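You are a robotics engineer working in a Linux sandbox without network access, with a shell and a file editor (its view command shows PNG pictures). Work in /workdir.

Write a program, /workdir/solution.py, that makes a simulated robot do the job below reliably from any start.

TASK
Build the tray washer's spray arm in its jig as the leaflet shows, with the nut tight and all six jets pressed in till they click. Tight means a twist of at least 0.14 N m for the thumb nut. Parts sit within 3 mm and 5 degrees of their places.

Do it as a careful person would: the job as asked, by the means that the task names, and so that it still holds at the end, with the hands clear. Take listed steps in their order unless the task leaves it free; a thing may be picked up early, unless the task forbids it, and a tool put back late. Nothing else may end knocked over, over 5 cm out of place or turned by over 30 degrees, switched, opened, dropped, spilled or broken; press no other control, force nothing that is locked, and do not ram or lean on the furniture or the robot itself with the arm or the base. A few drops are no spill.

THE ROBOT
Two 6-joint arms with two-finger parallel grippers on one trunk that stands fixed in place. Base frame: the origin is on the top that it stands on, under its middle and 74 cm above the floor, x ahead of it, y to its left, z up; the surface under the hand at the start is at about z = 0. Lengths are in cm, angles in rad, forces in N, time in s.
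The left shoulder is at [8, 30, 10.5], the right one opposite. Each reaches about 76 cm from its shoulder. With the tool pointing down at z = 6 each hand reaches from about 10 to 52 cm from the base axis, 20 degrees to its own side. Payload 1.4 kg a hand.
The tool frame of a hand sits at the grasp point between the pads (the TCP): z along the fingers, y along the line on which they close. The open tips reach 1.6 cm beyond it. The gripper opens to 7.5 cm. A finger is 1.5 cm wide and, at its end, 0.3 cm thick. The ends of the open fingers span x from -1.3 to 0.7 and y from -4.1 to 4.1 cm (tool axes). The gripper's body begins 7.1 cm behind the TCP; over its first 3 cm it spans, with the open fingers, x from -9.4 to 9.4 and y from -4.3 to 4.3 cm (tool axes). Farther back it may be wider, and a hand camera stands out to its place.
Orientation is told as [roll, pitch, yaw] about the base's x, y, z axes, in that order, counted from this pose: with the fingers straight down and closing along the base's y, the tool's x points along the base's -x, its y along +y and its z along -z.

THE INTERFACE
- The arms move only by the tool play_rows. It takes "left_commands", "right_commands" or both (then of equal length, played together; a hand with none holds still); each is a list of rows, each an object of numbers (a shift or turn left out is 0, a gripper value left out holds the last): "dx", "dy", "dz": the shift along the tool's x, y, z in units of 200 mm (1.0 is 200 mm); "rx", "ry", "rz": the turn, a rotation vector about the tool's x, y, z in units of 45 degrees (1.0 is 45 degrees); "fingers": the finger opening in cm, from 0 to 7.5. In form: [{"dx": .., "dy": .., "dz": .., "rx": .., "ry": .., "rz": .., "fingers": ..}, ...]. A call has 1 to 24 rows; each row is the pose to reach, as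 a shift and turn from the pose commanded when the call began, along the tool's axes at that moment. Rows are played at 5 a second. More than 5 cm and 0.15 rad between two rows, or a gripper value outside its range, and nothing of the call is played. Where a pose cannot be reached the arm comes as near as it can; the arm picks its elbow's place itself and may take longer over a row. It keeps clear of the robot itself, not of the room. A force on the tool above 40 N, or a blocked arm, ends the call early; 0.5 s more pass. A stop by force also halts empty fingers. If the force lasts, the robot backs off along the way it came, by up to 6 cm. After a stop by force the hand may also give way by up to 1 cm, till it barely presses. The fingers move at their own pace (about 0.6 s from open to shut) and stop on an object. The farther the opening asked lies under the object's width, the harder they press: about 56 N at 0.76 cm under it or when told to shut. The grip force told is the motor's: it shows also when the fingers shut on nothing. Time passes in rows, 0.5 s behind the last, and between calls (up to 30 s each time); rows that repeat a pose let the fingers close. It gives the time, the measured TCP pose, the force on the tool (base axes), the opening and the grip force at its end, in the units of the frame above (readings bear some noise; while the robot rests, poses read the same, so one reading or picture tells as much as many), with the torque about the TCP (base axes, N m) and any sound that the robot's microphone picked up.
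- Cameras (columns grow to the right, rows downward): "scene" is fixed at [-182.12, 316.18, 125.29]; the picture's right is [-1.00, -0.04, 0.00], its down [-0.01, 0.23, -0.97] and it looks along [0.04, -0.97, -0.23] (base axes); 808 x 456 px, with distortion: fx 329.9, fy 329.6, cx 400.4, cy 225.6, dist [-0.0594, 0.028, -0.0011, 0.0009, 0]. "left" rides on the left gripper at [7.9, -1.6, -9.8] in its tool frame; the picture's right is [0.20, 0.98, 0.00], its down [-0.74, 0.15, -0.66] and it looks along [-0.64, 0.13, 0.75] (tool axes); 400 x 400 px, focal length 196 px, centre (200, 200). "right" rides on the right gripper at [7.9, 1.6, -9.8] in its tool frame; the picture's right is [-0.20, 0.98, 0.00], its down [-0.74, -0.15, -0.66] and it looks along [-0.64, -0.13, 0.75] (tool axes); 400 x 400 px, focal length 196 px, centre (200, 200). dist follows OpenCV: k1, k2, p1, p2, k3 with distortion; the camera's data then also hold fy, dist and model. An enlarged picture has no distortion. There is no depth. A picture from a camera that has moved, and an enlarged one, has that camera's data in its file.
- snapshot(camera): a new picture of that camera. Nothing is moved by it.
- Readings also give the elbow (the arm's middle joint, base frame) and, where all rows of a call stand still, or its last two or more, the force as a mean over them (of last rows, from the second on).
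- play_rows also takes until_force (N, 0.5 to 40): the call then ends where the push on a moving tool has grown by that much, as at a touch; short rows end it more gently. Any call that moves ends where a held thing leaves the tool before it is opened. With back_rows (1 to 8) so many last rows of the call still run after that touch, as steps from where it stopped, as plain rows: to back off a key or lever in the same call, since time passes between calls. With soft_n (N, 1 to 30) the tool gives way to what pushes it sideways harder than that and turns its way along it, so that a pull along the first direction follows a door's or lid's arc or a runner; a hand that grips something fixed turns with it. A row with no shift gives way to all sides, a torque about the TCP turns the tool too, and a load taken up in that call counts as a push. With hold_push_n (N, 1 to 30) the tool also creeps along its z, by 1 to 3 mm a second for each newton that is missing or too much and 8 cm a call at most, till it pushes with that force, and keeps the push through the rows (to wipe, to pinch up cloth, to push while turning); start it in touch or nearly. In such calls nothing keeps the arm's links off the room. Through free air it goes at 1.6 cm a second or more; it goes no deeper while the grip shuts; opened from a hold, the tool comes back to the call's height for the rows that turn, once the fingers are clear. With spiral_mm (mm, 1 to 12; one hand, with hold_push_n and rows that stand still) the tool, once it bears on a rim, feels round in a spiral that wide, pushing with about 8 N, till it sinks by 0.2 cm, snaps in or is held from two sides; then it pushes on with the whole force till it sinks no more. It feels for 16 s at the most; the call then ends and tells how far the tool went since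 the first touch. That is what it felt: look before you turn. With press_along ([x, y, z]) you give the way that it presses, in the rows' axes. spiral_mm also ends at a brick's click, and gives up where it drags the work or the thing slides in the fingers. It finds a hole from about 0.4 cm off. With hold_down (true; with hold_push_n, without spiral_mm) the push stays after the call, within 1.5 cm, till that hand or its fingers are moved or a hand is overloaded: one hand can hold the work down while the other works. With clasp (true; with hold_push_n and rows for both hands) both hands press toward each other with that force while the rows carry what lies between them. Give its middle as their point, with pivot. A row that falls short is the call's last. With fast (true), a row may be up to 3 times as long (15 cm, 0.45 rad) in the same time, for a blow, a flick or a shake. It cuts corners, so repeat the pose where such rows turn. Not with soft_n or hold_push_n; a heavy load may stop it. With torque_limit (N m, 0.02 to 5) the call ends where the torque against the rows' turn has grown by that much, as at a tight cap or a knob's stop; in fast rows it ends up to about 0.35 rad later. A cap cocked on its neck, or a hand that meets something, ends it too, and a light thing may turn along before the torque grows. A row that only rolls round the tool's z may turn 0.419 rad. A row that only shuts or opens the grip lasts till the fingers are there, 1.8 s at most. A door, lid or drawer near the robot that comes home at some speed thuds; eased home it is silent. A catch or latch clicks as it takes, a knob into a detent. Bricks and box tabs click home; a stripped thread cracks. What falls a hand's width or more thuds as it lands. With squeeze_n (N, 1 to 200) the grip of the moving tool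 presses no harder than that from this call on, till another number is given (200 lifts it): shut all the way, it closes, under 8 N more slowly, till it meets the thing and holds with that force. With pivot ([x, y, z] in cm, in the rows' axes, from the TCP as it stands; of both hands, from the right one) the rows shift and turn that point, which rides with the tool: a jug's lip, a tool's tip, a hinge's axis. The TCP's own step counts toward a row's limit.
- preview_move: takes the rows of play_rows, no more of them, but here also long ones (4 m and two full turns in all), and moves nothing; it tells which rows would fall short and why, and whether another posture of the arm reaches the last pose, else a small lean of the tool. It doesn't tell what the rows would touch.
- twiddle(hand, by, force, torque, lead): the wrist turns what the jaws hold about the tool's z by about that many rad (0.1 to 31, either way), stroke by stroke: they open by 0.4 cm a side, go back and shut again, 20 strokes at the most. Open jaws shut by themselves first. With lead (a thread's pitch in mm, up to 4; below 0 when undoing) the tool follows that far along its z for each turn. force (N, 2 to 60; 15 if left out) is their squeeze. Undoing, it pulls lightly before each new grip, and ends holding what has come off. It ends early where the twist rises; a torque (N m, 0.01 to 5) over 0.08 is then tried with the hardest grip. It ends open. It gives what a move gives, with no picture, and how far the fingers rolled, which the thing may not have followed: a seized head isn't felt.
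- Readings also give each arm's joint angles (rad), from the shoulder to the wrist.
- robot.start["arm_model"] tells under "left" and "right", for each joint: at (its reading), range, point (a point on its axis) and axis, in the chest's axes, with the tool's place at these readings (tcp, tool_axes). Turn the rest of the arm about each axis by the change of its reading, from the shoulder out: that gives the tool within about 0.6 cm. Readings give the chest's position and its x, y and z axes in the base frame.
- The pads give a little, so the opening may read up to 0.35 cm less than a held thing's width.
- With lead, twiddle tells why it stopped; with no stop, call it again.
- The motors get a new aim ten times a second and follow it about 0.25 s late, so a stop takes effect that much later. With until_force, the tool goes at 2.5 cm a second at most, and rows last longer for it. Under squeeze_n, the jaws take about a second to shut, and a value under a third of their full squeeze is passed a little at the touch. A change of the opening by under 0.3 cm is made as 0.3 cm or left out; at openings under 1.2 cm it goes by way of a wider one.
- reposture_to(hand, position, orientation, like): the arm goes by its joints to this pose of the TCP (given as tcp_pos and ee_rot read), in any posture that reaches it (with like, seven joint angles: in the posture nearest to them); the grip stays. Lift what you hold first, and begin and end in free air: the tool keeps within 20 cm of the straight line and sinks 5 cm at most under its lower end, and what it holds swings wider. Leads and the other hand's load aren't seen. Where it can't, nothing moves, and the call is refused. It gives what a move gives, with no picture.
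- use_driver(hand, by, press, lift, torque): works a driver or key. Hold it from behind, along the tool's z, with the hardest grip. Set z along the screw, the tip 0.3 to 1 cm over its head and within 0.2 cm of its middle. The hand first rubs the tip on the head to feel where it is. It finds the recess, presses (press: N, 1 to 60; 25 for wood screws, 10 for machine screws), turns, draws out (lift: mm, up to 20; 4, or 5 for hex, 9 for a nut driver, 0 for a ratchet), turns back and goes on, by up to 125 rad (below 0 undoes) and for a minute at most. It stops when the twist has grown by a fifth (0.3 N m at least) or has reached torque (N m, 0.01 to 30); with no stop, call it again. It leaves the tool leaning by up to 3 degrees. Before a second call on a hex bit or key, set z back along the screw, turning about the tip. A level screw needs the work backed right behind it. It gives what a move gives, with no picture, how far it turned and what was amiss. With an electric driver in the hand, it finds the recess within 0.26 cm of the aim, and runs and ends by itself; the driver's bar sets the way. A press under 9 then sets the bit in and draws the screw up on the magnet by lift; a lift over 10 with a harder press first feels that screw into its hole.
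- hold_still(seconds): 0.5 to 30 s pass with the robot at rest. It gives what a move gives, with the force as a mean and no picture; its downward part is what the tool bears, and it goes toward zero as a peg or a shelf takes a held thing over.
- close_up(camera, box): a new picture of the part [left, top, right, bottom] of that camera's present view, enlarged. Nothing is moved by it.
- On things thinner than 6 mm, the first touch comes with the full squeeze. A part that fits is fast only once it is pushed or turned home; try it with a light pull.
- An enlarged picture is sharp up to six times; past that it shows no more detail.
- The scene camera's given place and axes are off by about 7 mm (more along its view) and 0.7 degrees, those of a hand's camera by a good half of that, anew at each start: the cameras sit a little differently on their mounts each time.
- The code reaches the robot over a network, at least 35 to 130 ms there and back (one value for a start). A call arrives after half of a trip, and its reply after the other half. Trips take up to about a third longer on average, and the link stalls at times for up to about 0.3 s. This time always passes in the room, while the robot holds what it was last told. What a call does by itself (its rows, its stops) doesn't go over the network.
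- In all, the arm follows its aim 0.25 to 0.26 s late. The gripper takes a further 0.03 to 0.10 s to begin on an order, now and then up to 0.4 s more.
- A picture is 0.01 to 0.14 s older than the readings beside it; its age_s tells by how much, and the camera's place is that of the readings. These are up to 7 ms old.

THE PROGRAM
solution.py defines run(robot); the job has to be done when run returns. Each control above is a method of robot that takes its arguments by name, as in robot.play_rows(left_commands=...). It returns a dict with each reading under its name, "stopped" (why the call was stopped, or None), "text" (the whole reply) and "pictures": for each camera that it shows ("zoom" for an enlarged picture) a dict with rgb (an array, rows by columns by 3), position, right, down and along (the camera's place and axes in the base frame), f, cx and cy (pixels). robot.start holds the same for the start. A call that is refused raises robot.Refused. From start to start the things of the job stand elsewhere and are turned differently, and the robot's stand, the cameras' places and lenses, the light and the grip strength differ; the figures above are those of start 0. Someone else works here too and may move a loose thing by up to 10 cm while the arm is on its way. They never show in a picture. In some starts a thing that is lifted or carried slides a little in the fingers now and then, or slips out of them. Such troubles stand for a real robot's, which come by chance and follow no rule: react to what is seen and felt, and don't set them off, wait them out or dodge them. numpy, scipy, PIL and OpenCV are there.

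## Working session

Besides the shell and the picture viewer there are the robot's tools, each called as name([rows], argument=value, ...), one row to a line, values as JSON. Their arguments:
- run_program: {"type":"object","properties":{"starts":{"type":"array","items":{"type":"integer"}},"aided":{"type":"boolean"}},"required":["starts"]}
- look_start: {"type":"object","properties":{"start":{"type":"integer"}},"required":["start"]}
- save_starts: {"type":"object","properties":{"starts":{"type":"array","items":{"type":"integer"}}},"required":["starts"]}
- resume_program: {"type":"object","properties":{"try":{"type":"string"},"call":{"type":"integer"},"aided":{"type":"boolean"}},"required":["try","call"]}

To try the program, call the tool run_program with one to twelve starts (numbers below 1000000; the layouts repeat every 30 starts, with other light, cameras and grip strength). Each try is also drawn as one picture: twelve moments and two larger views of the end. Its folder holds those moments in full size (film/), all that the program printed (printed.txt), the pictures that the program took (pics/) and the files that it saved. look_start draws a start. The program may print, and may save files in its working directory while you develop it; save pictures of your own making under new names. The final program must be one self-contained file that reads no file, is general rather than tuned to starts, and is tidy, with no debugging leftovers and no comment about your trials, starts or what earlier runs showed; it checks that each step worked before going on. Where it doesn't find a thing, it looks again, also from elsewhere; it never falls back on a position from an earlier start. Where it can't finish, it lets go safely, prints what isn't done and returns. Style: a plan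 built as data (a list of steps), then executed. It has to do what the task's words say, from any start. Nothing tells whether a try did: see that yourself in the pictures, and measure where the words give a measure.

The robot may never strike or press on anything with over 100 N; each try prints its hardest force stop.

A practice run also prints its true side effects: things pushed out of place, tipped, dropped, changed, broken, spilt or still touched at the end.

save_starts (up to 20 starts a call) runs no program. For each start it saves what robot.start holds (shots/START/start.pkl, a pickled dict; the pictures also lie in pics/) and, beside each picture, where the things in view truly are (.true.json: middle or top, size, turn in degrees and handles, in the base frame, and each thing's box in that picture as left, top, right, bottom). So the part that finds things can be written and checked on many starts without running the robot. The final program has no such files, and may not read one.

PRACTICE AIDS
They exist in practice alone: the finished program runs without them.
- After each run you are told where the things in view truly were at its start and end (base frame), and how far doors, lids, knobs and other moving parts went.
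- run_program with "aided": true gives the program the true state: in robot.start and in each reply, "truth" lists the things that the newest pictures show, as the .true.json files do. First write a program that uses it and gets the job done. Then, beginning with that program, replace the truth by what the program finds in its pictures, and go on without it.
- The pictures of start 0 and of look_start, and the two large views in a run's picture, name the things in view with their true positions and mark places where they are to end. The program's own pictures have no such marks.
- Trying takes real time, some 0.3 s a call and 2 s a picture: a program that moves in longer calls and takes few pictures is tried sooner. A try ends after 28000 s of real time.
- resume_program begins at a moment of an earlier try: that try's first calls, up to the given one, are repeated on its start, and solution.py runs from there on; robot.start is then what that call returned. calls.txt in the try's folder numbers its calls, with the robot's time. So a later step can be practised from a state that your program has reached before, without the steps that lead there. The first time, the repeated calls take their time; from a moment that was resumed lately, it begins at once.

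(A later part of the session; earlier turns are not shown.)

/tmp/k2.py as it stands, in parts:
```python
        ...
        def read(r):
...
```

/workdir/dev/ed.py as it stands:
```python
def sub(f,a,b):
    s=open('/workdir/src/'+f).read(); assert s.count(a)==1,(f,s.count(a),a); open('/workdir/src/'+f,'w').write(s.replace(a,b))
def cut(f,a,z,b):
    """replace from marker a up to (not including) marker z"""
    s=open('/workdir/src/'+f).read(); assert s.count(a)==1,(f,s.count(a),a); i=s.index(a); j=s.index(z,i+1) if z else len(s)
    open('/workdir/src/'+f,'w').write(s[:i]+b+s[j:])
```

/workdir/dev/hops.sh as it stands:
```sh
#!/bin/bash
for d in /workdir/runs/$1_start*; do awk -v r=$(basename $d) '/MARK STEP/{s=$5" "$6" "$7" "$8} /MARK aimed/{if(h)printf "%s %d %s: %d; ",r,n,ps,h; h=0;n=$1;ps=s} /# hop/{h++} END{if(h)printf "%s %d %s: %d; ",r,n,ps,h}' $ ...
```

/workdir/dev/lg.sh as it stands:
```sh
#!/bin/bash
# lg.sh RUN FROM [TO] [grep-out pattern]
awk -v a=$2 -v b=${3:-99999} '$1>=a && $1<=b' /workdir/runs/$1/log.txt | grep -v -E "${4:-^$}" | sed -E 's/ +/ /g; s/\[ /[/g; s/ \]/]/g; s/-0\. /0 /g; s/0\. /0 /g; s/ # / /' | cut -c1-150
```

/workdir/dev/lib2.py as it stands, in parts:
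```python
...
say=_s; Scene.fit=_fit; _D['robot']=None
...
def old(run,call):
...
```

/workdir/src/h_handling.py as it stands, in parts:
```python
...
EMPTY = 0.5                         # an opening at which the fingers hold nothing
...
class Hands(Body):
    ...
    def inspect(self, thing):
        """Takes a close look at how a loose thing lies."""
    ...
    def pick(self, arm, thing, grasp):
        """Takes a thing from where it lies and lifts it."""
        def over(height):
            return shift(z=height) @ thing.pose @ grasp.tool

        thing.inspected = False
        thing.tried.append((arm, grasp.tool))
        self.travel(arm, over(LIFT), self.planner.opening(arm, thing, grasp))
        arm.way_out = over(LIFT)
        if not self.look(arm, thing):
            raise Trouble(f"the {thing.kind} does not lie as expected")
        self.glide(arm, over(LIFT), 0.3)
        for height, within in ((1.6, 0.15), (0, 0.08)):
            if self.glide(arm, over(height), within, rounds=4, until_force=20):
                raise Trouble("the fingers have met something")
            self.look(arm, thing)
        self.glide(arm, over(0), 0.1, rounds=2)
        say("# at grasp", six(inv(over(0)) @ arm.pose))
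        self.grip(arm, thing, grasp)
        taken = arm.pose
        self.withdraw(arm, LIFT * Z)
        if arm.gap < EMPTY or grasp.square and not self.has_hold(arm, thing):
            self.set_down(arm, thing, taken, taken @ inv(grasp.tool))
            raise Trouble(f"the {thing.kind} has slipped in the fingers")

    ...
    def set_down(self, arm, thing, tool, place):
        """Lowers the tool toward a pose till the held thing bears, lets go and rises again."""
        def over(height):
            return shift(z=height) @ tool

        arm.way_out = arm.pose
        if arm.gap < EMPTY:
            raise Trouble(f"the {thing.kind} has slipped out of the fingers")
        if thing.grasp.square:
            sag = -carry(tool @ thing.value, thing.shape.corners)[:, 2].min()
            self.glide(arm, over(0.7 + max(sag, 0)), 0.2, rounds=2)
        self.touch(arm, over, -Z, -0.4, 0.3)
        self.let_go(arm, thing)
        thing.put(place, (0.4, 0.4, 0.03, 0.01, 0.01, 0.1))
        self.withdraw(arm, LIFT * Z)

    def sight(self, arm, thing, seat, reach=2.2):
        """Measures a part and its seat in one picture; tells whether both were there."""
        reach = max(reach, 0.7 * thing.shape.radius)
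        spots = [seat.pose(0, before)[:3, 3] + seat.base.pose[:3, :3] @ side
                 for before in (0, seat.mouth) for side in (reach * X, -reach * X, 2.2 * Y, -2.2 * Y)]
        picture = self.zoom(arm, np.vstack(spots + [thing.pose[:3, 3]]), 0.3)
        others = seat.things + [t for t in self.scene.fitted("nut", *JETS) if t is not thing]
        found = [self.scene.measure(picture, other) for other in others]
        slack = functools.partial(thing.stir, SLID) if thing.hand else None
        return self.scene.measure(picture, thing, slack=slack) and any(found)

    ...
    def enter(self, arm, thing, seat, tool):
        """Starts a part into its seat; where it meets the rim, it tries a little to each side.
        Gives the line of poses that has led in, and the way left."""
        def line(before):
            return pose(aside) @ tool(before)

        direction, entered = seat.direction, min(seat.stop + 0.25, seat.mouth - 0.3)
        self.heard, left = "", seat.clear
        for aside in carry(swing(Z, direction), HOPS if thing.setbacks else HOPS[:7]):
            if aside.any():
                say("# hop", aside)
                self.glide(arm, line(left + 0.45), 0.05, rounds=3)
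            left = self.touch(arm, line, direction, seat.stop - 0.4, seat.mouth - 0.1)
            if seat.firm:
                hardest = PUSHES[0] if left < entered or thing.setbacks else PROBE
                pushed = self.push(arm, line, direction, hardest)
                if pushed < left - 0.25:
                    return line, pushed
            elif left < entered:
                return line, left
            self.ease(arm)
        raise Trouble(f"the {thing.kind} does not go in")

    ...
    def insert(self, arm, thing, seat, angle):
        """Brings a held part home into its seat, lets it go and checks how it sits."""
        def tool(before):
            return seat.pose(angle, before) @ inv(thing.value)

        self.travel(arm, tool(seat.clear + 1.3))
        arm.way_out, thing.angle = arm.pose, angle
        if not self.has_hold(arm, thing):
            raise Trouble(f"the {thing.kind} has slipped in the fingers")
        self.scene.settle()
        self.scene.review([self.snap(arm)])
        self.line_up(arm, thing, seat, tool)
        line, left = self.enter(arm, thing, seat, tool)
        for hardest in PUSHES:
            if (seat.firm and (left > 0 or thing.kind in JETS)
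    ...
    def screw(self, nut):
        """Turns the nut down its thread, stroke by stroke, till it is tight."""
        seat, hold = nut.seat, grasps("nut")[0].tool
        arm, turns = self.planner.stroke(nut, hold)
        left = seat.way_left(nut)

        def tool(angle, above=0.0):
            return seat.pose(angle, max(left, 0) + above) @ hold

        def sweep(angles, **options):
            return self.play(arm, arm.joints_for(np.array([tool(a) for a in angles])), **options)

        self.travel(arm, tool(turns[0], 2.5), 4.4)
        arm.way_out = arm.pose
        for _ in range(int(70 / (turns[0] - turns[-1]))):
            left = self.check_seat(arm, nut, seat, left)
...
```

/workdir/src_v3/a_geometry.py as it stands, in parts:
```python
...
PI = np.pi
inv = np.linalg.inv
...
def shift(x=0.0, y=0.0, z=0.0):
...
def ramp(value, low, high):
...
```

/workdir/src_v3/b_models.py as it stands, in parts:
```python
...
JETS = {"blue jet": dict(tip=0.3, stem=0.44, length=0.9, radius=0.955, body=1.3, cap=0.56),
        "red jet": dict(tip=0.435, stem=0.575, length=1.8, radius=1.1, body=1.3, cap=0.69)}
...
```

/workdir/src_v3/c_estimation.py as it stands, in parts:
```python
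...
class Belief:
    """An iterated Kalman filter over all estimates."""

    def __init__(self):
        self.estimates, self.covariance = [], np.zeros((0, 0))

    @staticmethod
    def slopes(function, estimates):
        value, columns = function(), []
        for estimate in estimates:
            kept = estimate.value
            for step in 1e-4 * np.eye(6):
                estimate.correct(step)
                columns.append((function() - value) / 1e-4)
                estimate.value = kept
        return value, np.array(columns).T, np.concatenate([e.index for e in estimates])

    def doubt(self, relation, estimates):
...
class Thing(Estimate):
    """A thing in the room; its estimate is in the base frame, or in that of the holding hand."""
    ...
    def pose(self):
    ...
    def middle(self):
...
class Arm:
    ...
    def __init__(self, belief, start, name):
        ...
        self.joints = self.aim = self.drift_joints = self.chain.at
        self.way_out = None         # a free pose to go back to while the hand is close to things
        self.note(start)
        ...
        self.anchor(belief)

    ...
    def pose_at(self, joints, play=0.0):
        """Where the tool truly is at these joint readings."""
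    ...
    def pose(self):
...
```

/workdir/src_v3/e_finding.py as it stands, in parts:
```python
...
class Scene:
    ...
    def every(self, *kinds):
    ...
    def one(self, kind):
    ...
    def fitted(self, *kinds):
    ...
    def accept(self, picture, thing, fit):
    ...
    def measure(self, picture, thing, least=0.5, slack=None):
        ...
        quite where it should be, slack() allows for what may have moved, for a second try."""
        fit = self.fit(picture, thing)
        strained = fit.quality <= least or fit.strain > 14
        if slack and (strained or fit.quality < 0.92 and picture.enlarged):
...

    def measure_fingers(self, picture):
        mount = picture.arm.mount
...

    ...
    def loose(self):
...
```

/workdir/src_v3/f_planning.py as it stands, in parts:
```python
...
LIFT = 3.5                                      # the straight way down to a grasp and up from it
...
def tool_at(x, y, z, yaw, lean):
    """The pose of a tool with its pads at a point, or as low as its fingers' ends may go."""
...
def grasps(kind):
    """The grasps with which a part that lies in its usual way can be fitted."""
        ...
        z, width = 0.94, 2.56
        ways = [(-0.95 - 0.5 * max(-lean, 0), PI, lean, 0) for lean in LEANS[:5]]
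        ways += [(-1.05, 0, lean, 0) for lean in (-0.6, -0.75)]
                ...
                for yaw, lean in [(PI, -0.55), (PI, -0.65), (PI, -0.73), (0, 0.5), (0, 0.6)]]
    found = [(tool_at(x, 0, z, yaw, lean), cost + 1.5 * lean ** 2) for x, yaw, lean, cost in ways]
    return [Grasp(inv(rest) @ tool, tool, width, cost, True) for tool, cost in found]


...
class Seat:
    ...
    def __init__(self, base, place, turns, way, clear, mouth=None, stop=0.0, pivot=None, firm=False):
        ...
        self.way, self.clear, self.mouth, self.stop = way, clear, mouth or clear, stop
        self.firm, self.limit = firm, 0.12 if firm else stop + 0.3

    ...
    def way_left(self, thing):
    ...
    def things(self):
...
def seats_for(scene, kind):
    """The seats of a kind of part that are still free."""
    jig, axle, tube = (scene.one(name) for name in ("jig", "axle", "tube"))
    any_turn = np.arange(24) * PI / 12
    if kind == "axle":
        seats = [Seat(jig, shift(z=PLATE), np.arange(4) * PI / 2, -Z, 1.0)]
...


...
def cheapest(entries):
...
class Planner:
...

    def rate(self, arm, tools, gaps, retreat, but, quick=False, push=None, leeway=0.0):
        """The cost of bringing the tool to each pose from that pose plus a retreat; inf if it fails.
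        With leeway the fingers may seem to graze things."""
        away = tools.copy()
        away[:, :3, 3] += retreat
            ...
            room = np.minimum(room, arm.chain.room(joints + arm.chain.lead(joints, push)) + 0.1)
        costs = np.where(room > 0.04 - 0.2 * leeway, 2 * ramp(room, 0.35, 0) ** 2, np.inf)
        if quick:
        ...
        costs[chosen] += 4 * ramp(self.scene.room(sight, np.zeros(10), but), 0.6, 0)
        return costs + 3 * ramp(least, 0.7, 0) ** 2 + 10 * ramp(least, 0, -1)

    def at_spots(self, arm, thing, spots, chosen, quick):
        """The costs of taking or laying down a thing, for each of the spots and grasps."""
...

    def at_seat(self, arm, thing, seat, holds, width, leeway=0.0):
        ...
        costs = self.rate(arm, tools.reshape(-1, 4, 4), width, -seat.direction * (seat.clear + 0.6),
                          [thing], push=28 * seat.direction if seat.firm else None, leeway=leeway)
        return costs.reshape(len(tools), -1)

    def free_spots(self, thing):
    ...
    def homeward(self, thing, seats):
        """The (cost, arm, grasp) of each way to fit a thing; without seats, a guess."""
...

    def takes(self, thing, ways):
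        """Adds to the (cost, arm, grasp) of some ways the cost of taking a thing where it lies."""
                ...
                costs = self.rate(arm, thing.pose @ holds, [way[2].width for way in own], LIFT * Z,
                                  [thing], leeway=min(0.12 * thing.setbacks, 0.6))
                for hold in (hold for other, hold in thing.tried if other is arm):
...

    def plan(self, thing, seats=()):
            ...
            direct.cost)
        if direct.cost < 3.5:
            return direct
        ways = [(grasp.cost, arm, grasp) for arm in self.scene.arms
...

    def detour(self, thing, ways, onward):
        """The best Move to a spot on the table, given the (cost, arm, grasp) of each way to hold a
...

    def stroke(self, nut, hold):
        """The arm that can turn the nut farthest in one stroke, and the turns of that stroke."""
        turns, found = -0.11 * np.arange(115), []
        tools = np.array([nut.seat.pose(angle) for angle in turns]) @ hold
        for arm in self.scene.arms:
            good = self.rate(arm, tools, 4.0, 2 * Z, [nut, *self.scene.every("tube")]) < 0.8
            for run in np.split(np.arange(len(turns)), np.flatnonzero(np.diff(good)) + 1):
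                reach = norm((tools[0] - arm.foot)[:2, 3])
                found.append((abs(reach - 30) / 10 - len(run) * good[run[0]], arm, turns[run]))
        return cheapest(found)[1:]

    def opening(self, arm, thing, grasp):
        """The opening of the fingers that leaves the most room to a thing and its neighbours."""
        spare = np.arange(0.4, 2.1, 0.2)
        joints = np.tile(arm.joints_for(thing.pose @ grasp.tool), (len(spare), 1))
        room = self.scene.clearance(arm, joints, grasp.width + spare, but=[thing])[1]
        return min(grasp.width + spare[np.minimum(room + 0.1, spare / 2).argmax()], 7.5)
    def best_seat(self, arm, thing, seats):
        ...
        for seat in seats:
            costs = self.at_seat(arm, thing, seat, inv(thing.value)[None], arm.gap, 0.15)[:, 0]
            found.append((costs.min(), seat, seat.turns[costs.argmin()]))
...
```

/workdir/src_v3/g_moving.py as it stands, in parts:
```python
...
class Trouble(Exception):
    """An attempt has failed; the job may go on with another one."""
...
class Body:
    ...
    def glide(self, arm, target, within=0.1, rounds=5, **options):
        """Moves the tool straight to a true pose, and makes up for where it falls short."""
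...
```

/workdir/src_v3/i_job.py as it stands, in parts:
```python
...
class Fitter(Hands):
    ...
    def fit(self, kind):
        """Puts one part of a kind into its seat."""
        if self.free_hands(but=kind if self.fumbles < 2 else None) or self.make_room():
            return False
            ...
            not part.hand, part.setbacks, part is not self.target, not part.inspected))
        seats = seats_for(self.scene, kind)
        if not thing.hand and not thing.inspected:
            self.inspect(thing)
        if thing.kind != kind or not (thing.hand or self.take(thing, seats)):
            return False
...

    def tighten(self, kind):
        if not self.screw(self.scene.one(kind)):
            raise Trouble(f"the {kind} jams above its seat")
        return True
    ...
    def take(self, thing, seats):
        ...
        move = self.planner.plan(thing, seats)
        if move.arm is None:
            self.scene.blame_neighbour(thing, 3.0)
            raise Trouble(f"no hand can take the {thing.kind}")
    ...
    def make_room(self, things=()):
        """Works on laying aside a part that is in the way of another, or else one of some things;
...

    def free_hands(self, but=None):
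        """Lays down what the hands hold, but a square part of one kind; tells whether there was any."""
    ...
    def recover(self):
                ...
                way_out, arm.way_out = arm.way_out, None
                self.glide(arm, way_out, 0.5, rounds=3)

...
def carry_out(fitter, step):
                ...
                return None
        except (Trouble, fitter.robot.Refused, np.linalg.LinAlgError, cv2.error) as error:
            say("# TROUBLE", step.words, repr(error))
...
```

```bash
cd /workdir && cat > /tmp/e4.py <<'EOF'
exec(open('/workdir/dev/ed.py').read())
H='h_handling.py'; J='i_job.py'; E='e_finding.py'; P='f_planning.py'; G='g_moving.py'
# grasps
cut(P,'        ways = [(-0.95 - 0.5','    found = [(tool_at(x, 0, z','''        ways = [(x, PI, lean, 0) for x, lean in ((-1.12, 0.4), (-1.06, 0.2), (-0.97, 0), (-1.25, -0.2))]
        ways += [(-1.36, 0, -0.4, 0.2), (-1.19, 0, -0.5, 0), (-1.05, 0, -0.6, 0.2)]
    else:
        z, width = JETS[kind]["radius"], 2 * JETS[kind]["radius"]
        ways = [(0.3, PI, lean, 2.2 + 4 * lean) for lean in (-0.55, -0.65, -0.73)]
''')
sub(P,'self.firm, self.limit = firm, 0.12 if firm else stop + 0.3','self.firm, self.limit = firm, 0.12 if firm else stop + min((self.mouth - stop) / 2, 0.7)')
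sub(P,'any_turn = np.arange(24) * PI / 12\n','any_turn = np.arange(48 if kind in JETS else 24) * PI / (24 if kind in JETS else 12)\n')
cut(P,'    def rate(self','        away = tools.copy()','''    def rate(self, arm, tools, gaps, retreat, but, quick=False, push=None, leeway=0.0, margin=0.7):
        """The cost of bringing the tool to each pose from that pose plus a retreat; inf if it fails.
        Less room than a margin costs; with leeway the fingers may even seem to graze things."""
''')
sub(P,'2 * ramp(room, 0.35, 0) ** 2, np.inf)','3.5 * ramp(room, 0.3, 0) ** 2, np.inf)')
sub(P,'3 * ramp(least, 0.7, 0) ** 2','3 * ramp(least, margin, 0) ** 2')
sub(P,'''                          [thing], push=28 * seat.direction if seat.firm else None, leeway=leeway)
''','''                          [thing], push=28 * seat.direction if seat.firm else None,
                          leeway=leeway + self.leeway(thing), margin=0.35)
''')
sub(P,'''    def at_spots(self''','''    @staticmethod
    def leeway(thing):
        return min(0.12 * thing.setbacks, 0.5)

    def at_spots(self''')
sub(P,'leeway=min(0.12 * thing.setbacks, 0.6))','leeway=self.leeway(thing))')
sub(P,'''    def takes(self''','''    def first_seats(self, thing, seats):
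        """Those of some seats whose filling bars the way to the others least."""
        def cost(seat):
            return min(cheapest(self.homeward(thing, [seat]))[0], 9)

        costs, tolls = {seat: cost(seat) for seat in seats}, {}
        for seat in seats:
            self.scene.things.append(Thing(Belief(), thing.kind, seat.pose(0), 0.0))
            tolls[seat] = sum(cost(other) - costs[other] for other in seats if other is not seat)
            self.scene.things.pop()
        say("# seats", np.array(list(costs.values())), np.array(list(tolls.values())))
        return [seat for seat in seats if tolls[seat] < min(tolls.values()) + 0.7]

    def takes(self''')
sub(P,'''        if direct.cost < 3.5:
''','''        if direct.cost < 3 or np.isinf(cheapest(onward)[0]):
''')
cut(P,'    def stroke(self','    def opening(','''    def stroke(self, nut, hold):
        """The arm that turns the nut best, and the turns of its stroke."""
        turns, found = -0.11 * np.arange(115), []
        tools = np.array([nut.seat.pose(angle) for angle in turns]) @ hold
        for arm in self.scene.arms:
            costs = self.rate(arm, tools, 4.0, Z, [nut, *self.scene.every("tube")],
                              leeway=0.25 + self.leeway(nut))
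            gains = np.where(np.isfinite(costs), 1 - costs / 5, -100)
            gains[:-2][gains[2:] < -99] = gains[2:][gains[:-2] < -99] = -100
            sums = np.cumsum(gains)
            last = np.argmax(sums - np.minimum.accumulate(sums))
            first = sums[:last + 1].argmin() + 1
            found.append((sums[first - 1] - sums[last], arm, turns[first:last + 1]))
        return cheapest(found)[1:]

''')
sub(P,'inv(thing.value)[None], arm.gap, 0.15)','inv(thing.value)[None], arm.gap, 0.2)')
# measuring
cut(E,'        fit = self.fit(picture, thing)\n        strained =','    def measure_fingers','''        def credit(fit):
            return fit.quality - 0.005 * max(fit.strain - 10, 0)

        fit = self.fit(picture, thing)
        strained = credit(fit) <= least or fit.strain > 14
        if slack and (strained or fit.quality < 0.92 and picture.enlarged):
            kept = self.belief.covariance.copy()
            slack()
            second = self.fit(picture, thing)
            if (credit(second) > max(least, credit(fit) + (-0.02 if strained else 0.07))
                    and second.evidence > 0.93 * fit.evidence):
                fit = second
            else:
                self.belief.covariance = kept
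        if credit(fit) > least:
            self.accept(picture, thing, fit)
        return credit(fit) > least

''')
# handling
sub(H,'''        arm.way_out = over(LIFT)
''','''        arm.way_out = arm.joints
''')
sub(H,'''        arm.way_out = arm.pose
        if arm.gap < EMPTY:''','''        arm.way_out = arm.joints
        if arm.gap < EMPTY:''')
sub(H,'arm.way_out, thing.angle = arm.pose, angle','arm.way_out, thing.angle = arm.joints, angle')
sub(H,'''            arm.way_out = arm.pose
            self.glide(arm, thing.pose''','''            arm.way_out = arm.joints
            self.glide(arm, thing.pose''')
sub(H,'''        arm.way_out = arm.pose
        for _ in range(int(70''','''        arm.way_out = arm.joints
        for _ in range(int(70''')
sub(H,'''        left = seat.way_left(nut)
''','''        left = seat.way_left(nut)
        if len(turns) < 6:
            raise Trouble("no hand can turn the nut")
''')
sub(J,'self.glide(arm, way_out, 0.5, rounds=3)','self.glide(arm, arm.pose_at(way_out), 0.5, rounds=3)')
sub('c_estimation.py','# a free pose to go back to','# a free posture to go back to')
sub(H,'''        others = seat.things + [t for t in self.scene.fitted("nut", *JETS) if t is not thing]
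''','''        others = self.scene.every("jig") + seat.things + self.scene.fitted("nut", *JETS)
        others = [other for other in dict.fromkeys(others) if other is not thing]
''')
sub(H,'''                    return line, pushed
''','''                    return line, pushed
                if pushed < seat.mouth - 0.75:
                    raise Trouble(f"the {thing.kind} is wedged in its seat")
''')
# job
sub(J,'if self.free_hands(but=kind if self.fumbles < 2 else None) or self.make_room():','if self.free_hands(kind) or self.make_room():')
sub(J,'''        seats = seats_for(self.scene, kind)
        if not thing.hand and not thing.inspected:
            self.inspect(thing)
''','''        seats = self.planner.first_seats(thing, seats_for(self.scene, kind))
        if not thing.hand and not thing.inspected:
            self.inspect(thing)
''')
cut(J,'    def free_hands(self','            if move.arm is None:\n                raise Trouble(f"there is no place','''    def free_hands(self, wanted=None):
        """Lays down what the hands hold, unless it is of the wanted kind and held well; tells
        whether there was anything."""
        held = [thing for thing in self.scene.things if thing.hand
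                and not (thing.kind == wanted and thing.grasp.square and self.fumbles < 2)]
        for thing in held:
            seats = seats_for(self.scene, wanted) if thing.kind == wanted else ()
            move = self.planner.detour(thing, [(0, thing.hand, thing.grasp)],
                                       self.planner.homeward(thing, seats))
''')
sub(J,'''    def tighten(self, kind):
        if not self.screw(self.scene.one(kind)):''','''    def tighten(self, kind):
        self.target = self.scene.one(kind)
        if not self.screw(self.target):''')
sub(J,'except (Trouble, fitter.robot.Refused, np.linalg.LinAlgError, cv2.error) as error:','except (Trouble, fitter.robot.Refused, ArithmeticError, ValueError, cv2.error) as error:')
EOF
python /tmp/e4.py; python dev/build.py; cat > /tmp/t5.py <<'EOF'
exec(open('/workdir/dev/lib2.py').read())
import re
seen=set()
for d in sorted(glob.glob('/workdir/runs/03[234]_start*'),reverse=True):
    r=os.path.basename(d); m=[int(l.split()[0]) for l in open(d+'/log.txt') if 'MARK STEP 6' in l]
    if not m: continue
    B=old(r,m[0]); S=B.scene; key=tuple((S.one('jig').middle[:2]/2.5).round()); 
    if key in seen: continue
    seen.add(key); S.things=[t for t in S.things if t not in S.loose()]; nut=S.one('nut'); nut.setbacks=0
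    arm,turns=B.planner.stroke(nut,grasps('nut')[0].tool); out='%s %s nut %s %.1f'%(r,S.one('jig').middle[:2].round(),arm.name[0],turns[0]-turns[-1]); t0=time.time()
    for kind in ['stopper']*2+['blue jet']*4+['red jet']*2:
        t=Thing(Belief(),kind,shift(-50),0.); seats=B.planner.first_seats(t,seats_for(S,kind))
        c=[(cheapest(B.planner.homeward(t,[s])),s) for s in seats]; (cost,a,g),s=min(c,key=lambda e:e[0][0])
        out+=' | %s%d %s %.1f'%(kind[0],len(seats),a.name[0],cost)+(' z%.2f'%g.tool[0,2] if kind=='stopper' else ''); t.value=s.pose(0); t.seat=s; S.things.append(t)
    print(out,'%.0fs'%(time.time()-t0))
EOF
python /tmp/t5.py
```

```text
2420 lines
034_start9 [32. 19.] nut l 3.9 | s2 r 0.8 z0.48 | s1 l 1.0 z-0.20 | b4 r 0.7 | b3 r 0.7 | b2 l 1.3 | b1 l 1.6 | r2 r 0.7 | r1 l 0.7 2s
034_start7 [32. -5.] nut r 3.8 | s2 r 0.5 z0.20 | s1 l 0.8 z0.48 | b4 l 0.7 | b3 l 0.7 | b2 l 0.7 | b1 l 0.7 | r2 l 0.7 | r1 r 0.7 2s
034_start4 [ 32. -21.] nut r 3.9 | s2 l 0.8 z0.48 | s1 r 1.0 z-0.20 | b4 r 0.7 | b3 r 0.7 | b2 r 1.1 | b1 r 1.9 | r2 r 0.7 | r1 r 0.8 2s
034_start3 [36. 12.] nut l 3.7 | s2 r 0.8 z0.48 | s1 l 2.8 z-0.20 | b4 r 0.7 | b3 r 0.7 | b2 l 0.8 | b1 l 0.8 | r2 r 0.7 | r1 l 0.8 2s
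034_start19 [32.  4.] nut l 3.7 | s2 l 0.5 z0.20 | s1 r 0.6 z0.20 | b4 r 0.7 | b3 r 0.7 | b2 r 0.7 | b1 r 0.7 | r2 r 0.7 | r1 l 0.8 2s
034_start16 [32. -1.] nut l 1.3 | s2 l 0.5 z0.20 | s1 r 0.5 z0.20 | b4 l 0.7 | b3 l 0.7 | b2 l 0.7 | b1 l 0.7 | r2 l 0.7 | r1 r 0.7 2s
034_start15 [32.  9.] nut l 3.7 | s2 l 0.5 z0.20 | s1 r 0.8 z0.48 | b4 r 0.7 | b3 r 0.7 | b2 r 0.7 | b1 l 0.8 | r2 r 0.7 | r1 l 0.8 2s
034_start14 [ 32. -11.] nut r 3.8 | s2 r 0.5 z0.20 | s1 l 0.8 z0.48 | b4 l 0.8 | b3 l 0.8 | b2 l 0.8 | b1 r 0.8 | r2 l 0.8 | r1 r 0.8 2s
032_start9 [32. 19.] nut l 3.9 | s2 r 0.8 z0.48 | s1 l 1.0 z-0.20 | b4 r 0.7 | b3 r 0.7 | b2 l 1.3 | b1 l 1.5 | r2 r 0.7 | r1 l 0.7 2s
032_start8 [32.  9.] nut l 3.8 | s2 l 0.5 z0.20 | s1 r 0.8 z0.48 | b4 r 0.7 | b3 r 0.7 | b2 r 0.7 | b1 l 0.8 | r2 r 0.7 | r1 l 0.7 2s
032_start3 [36. 12.] nut l 3.7 | s2 r 0.8 z0.48 | s1 l 2.8 z-0.20 | b4 r 0.7 | b3 r 0.7 | b2 l 0.8 | b1 l 0.8 | r2 r 0.7 | r1 l 0.8 2s
032_start2 [32.  4.] nut l 3.7 | s2 l 0.5 z0.20 | s1 r 0.7 z0.39 | b4 l 0.7 | b3 l 0.7 | b2 l 0.7 | b1 l 0.7 | r2 l 0.7 | r1 l 0.7 2s
032_start10 [ 27. -11.] nut r 3.8 | s2 r 0.5 z0.20 | s1 l 0.8 z0.48 | b4 l 0.8 | b3 l 0.8 | b2 r 0.8 | b1 r 0.8 | r2 r 0.7 | r1 l 0.8 2s
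```

```bash
cd /workdir && python - <<'EOF'
exec(open('/workdir/dev/ed.py').read())
P='f_planning.py'
sub(P,'ways += [(-1.36, 0, -0.4, 0.2), (-1.19','ways += [(-1.5, PI, -0.38, 0.4), (-1.36, 0, -0.4, 0.2), (-1.19')
cut(P,'            gains = np.where(np.isfinite(costs)','        return cheapest(found)[1:]','''            free = np.isfinite(costs)
            for run in np.split(np.arange(len(turns)), np.flatnonzero(np.diff(free)) + 1):
                found.append((np.sum(costs[run] / 5 - 1), arm, turns[run[1:-2]]))
''')
EOF
cat dev/aimerr.py; SRC=src_v3 python dev/aimerr.py 034 4; SRC=src_v3 python dev/aimerr.py 034 3; bash dev/hops.sh 034
```

```text
"""aimerr.py RUNPREFIX STEP: error of (held part - axle) after each picture of the first line-up, in the jig's axes"""
exec(open('/workdir/dev/replay.py').read())
step=sys.argv[2]; name={'3':'ring','4':'tube','5':'nut'}[step]
for d in sorted(glob.glob('/workdir/runs/%s_start*'%sys.argv[1])):
    run=os.path.basename(d); L=[l.split() for l in open(d+'/log.txt') if 'MARK' in l]
    m=[int(b[0]) for a,b in zip(L,L[1:]) if a[2]=='STEP' and a[3]==step and b[2]=='aimed']
    if not m: continue
    T={int(l.split()[0]):eval(l[l.index('['):]) for l in open(d+'/truth.txt')}; out=[]
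    _m=Scene.measure
    def meas(self,p,t,*a,**k):
        r=_m(self,p,t,*a,**k); n=_R[0].n; held=[x for x in self.things if x.hand and x.kind==name]
        if held and n in T:
            tr={k:[np.array(x[1]) for x in T[n] if k in x[0]] for k in(name,'axle')}
            if tr[name] and tr['axle'] and norm((tr[name][0]-tr['axle'][0])[:2])<3:
                e=self.one('jig').pose[:3,:3].T@((held[0].middle-self.one('axle').middle)-(tr[name][0]-tr['axle'][0]))
                if out and out[-1][0]==n: out.pop()
                out.append((n,e,held[0]))
        return r
    Scene.measure=meas; _R=[None]; _F=Fake.__init__
    def fi(s,*a): _F(s,*a); _R[0]=s
    Fake.__init__=fi
    replay(run,m[0]); Scene.measure=_m; Fake.__init__=_F
    if out:
        g=out[-1][2].grasp.held; print(run[4:],'x%.1f lean%.1f'%(carry(g,PAD)[0],np.arcsin(g[2,0])),' '.join('%.1f,%.1f,%.1f|'%tuple(o[1]) for o in out).replace('0.','.').replace('-.0','.0'))
034_start13 233 lay the spray tube: 4; 034_start14 254 put the thumb nut: 1; 034_start16 261 lay the spray tube: 6; 034_start19 214 put the bearing ring: 3; 034_start3 240 lay the spray tube: 6; 034_start3 357 lay the spray tube: 3; 034_start4 133 put the bearing ring: 2; 034_start4 210 lay the spray tube: 1; 034_start9 507 push an end stopper: 5; Traceback (most recent call last):
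  File "/workdir/dev/aimerr.py", line 24, in <module>
    g=out[-1][2].grasp.held; print(run[4:],'x%.1f lean%.1f'%(carry(g,PAD)[0],np.arcsin(g[2,0])),' '.join('%.1f,%.1f,%.1f|'%tuple(o[1]) for o in out).replace('0.','.').replace('-.0','.0'))
      ^^^^^^^^^^^^^^^^^^^^^
AttributeError: 'Grasp' object has no attribute 'held'
Traceback (most recent call last):
  File "/workdir/dev/aimerr.py", line 24, in <module>
    g=out[-1][2].grasp.held; print(run[4:],'x%.1f lean%.1f'%(carry(g,PAD)[0],np.arcsin(g[2,0])),' '.join('%.1f,%.1f,%.1f|'%tuple(o[1]) for o in out).replace('0.','.').replace('-.0','.0'))
      ^^^^^^^^^^^^^^^^^^^^^
AttributeError: 'Grasp' object has no attribute 'held'
```

```bash
cd /workdir && sed -i 's/grasp.held/grasp.tool/' dev/aimerr.py; SRC=src_v3 timeout 560 python dev/aimerr.py 034 4 2>&1 | cut -c1-200; for s in 13:233 16:261 3:240; do r=034_start${s%:*}; n=${s#*:}; echo == $r; bash dev/lg.sh $r $n $((n+32)) 'route' | grep -E "touch|hop" | awk '{printf "%s ", ($2=="hop"? "HOP":$4)} END{print ""}'; done
```

```text
start11 x0.0 lean0.2 .2,-.1,.1| .2,.0,.2| .1,.0,.2| .0,.0,.1| .0,.0,.1|
start13 x-2.5 lean-0.2 -.2,.0,.2| -.2,.1,.1| -.2,.1,.1| -.3,.1,.1| -.2,.0,.1| -.2,.0,.0|
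start14 x2.5 lean-0.4 -.2,-.3,.0| -.1,-.2,-.2| -.1,-.1,-.2| -.1,-.1,-.2| -.1,-.1,-.3| -.1,-.1,-.3|
start15 x0.0 lean-0.4 -.1,-.1,.3| -.2,-.2,.1| -.2,-.1,.1| -.2,-.1,.1| -.2,-.1,.1| -.2,-.1,.0|
start16 x0.0 lean-0.4 .2,-.2,.1| .3,.0,.0| .3,.0,.1| .2,-.1,.1| .3,-.1,.1|
start17 x0.0 lean-0.4 .1,-.3,.0| .2,-.1,-.1| .2,-.1,.0| .2,-.1,-.1| .2,-.1,-.1|
start18 x-2.5 lean-0.2 -.1,-.1,.1| -.1,-.1,.0| -.2,-.1,-.1| -.1,-.2,-.1| -.1,-.1,.0|
start19 x2.5 lean-0.2 .0,-.2,.0| -.1,-.1,.0| .0,.0,.1| .1,-.1,.1| .0,-.1,.1| .1,.0,.1| .1,-.1,.1| .1,.0,.1|
start3 x0.0 lean0.4 .2,-.1,.0| .0,-.1,-.2| -.4,-.1,.6| -.2,.0,1.2| -.2,-.1,1.3| -.2,.0,1.5|
start4 x0.0 lean-0.4 -.1,.0,.1| -.2,-.1,.1| -.2,.0,.1| -.2,.0,.0| -.2,.0,.0| -.2,.0,.0| -.1,.0,-.1|
start7 x0.0 lean-0.4 .0,-.1,-.1| .0,-.1,-.2| .0,-.1,-.2| .0,-.1,-.2| .0,-.1,-.1| .0,-.1,-.1|
start9 x0.0 lean0.2 -.2,-.1,.0| .0,.0,-.2| .0,-.1,-.3| .0,-.1,-.2| .0,.0,-.3| .1,.0,-.4|
== 034_start13
4.13 4.08 3.74 3.44 3.05 2.82 2.76 2.73 2.72 HOP 3.10 2.81 2.80 2.77 2.75 2.74 HOP 3.06 2.82 2.78 2.77 2.76 2.75 HOP 
== 034_start16
4.49 4.08 3.86 3.64 3.33 3.11 2.93 2.92 2.93 2.91 2.89 HOP 3.20 3.05 2.98 2.96 2.95 2.93 2.91 HOP 3.22 3.00 2.98 2.97 2.91 2.92 2.93 
== 034_start3
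4.30 4.28 4.11 3.82 3.42 3.04 2.79 2.64 2.58 2.54 2.50 2.31 2.18 1.92 1.86 HOP 2.23 2.09 2.02 2.00 1.91 HOP 2.33 2.17 2.06 2.04 
```

```bash
cd /workdir; sed -i "s/e=self.one('jig').pose\[:3,:3\].T@(/Rj=self.one('jig').pose[:3,:3]; sg=np.sign(Rj[:,0]@held[0].hand.pose[:3,0]); Rj=Rj*[sg,sg,1]; e=Rj.T@(/; s/print(run\[4:\],/print(run[4:],out[-1][2].hand.name[0],/" dev/aimerr.py; (SRC=src_v3 timeout 570 python dev/aimerr.py 034 4 2>&1 | cut -c1-200 | awk '{print $1,$2,$3,$4,$5,$(NF-1),$NF}' > /tmp/a1.txt &) ; sed 's/grasp.tool/grasp.held/' dev/aimerr.py > /tmp/aimerr2.py; SRC=src_v2 timeout 560 python /tmp/aimerr2.py 032 4 2>&1 | awk '{print $1,$2,$3,$4,$5,$(NF-1),$NF}'; sleep 20; cat /tmp/a1.txt
```

```text
start10 r x-2.5 lean-0.2 .0,.1,.0| .0,.0,.1| .1,.0,.1|
start11 l x0.0 lean0.2 .3,.0,.2| .3,.0,.5| .3,.1,.5|
start12 r x-2.5 lean-0.2 -.1,.1,.0| .2,.0,.0| .2,.0,.0|
start2 l x2.5 lean-0.2 .0,-.1,.1| .2,.1,.1| .2,.0,.1|
start3 l x0.0 lean0.4 .1,-.1,.3| .1,-.1,.1| .1,-.1,.1|
start4 r x0.0 lean-0.4 .2,.0,.1| .3,-.1,.1| .2,-.1,.1|
start5 r x-2.5 lean-0.2 -.1,.1,.0| .1,.0,.3| .2,.0,.2|
start6 r x2.5 lean-0.2 .2,.1,.0| .3,.0,.2| .3,-.1,.2|
start7 l x0.0 lean-0.4 -.2,-.2,.0| .2,-.1,.2| .2,-.1,.2|
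start8 r x0.0 lean-0.4 .1,.1,.2| .6,-.1,.1| .6,-.1,.2|
start9 l x0.0 lean0.2 .2,.0,.1| .1,-.1,.1| .1,-.1,.1|
start11 l x0.0 lean0.2 .2,-.1,.1| .0,.0,.1| .0,.0,.1|
start13 r x-2.5 lean-0.2 .2,.0,.2| .2,.0,.1| .2,.0,.0|
start14 l x2.5 lean-0.4 -.2,-.3,.0| -.1,-.1,-.3| -.1,-.1,-.3|
start15 r x0.0 lean-0.4 .1,.1,.3| .2,.1,.1| .2,.1,.0|
start16 l x0.0 lean-0.4 .2,-.2,.1| .2,-.1,.1| .3,-.1,.1|
start17 l x0.0 lean-0.4 .1,-.3,.0| .2,-.1,-.1| .2,-.1,-.1|
start18 r x-2.5 lean-0.2 .1,.1,.1| .1,.2,-.1| .1,.1,.0|
start19 l x2.5 lean-0.2 .0,-.2,.0| .1,-.1,.1| .1,.0,.1|
start3 l x0.0 lean0.4 .2,-.1,.0| -.2,-.1,1.3| -.2,.0,1.5|
start4 r x0.0 lean-0.4 .1,.0,.1| .2,.0,.0| .1,.0,-.1|
start7 l x0.0 lean-0.4 .0,-.1,-.1| .0,-.1,-.1| .0,-.1,-.1|
start9 l x0.0 lean0.2 .2,.1,.0| .0,.0,-.3| -.1,.0,-.4|
```

```bash
cd /workdir && ls && wc -l src/*
```

```text
dev
pics
runs
shots
solution.py
src
src_v1
src_v2
src_v3
start0
   177 src/a_geometry.py
   146 src/b_models.py
   262 src/c_estimation.py
   254 src/d_pictures.py
   431 src/e_finding.py
   388 src/f_planning.py
   175 src/g_moving.py
   324 src/h_handling.py
   195 src/i_job.py
  2352 total
```

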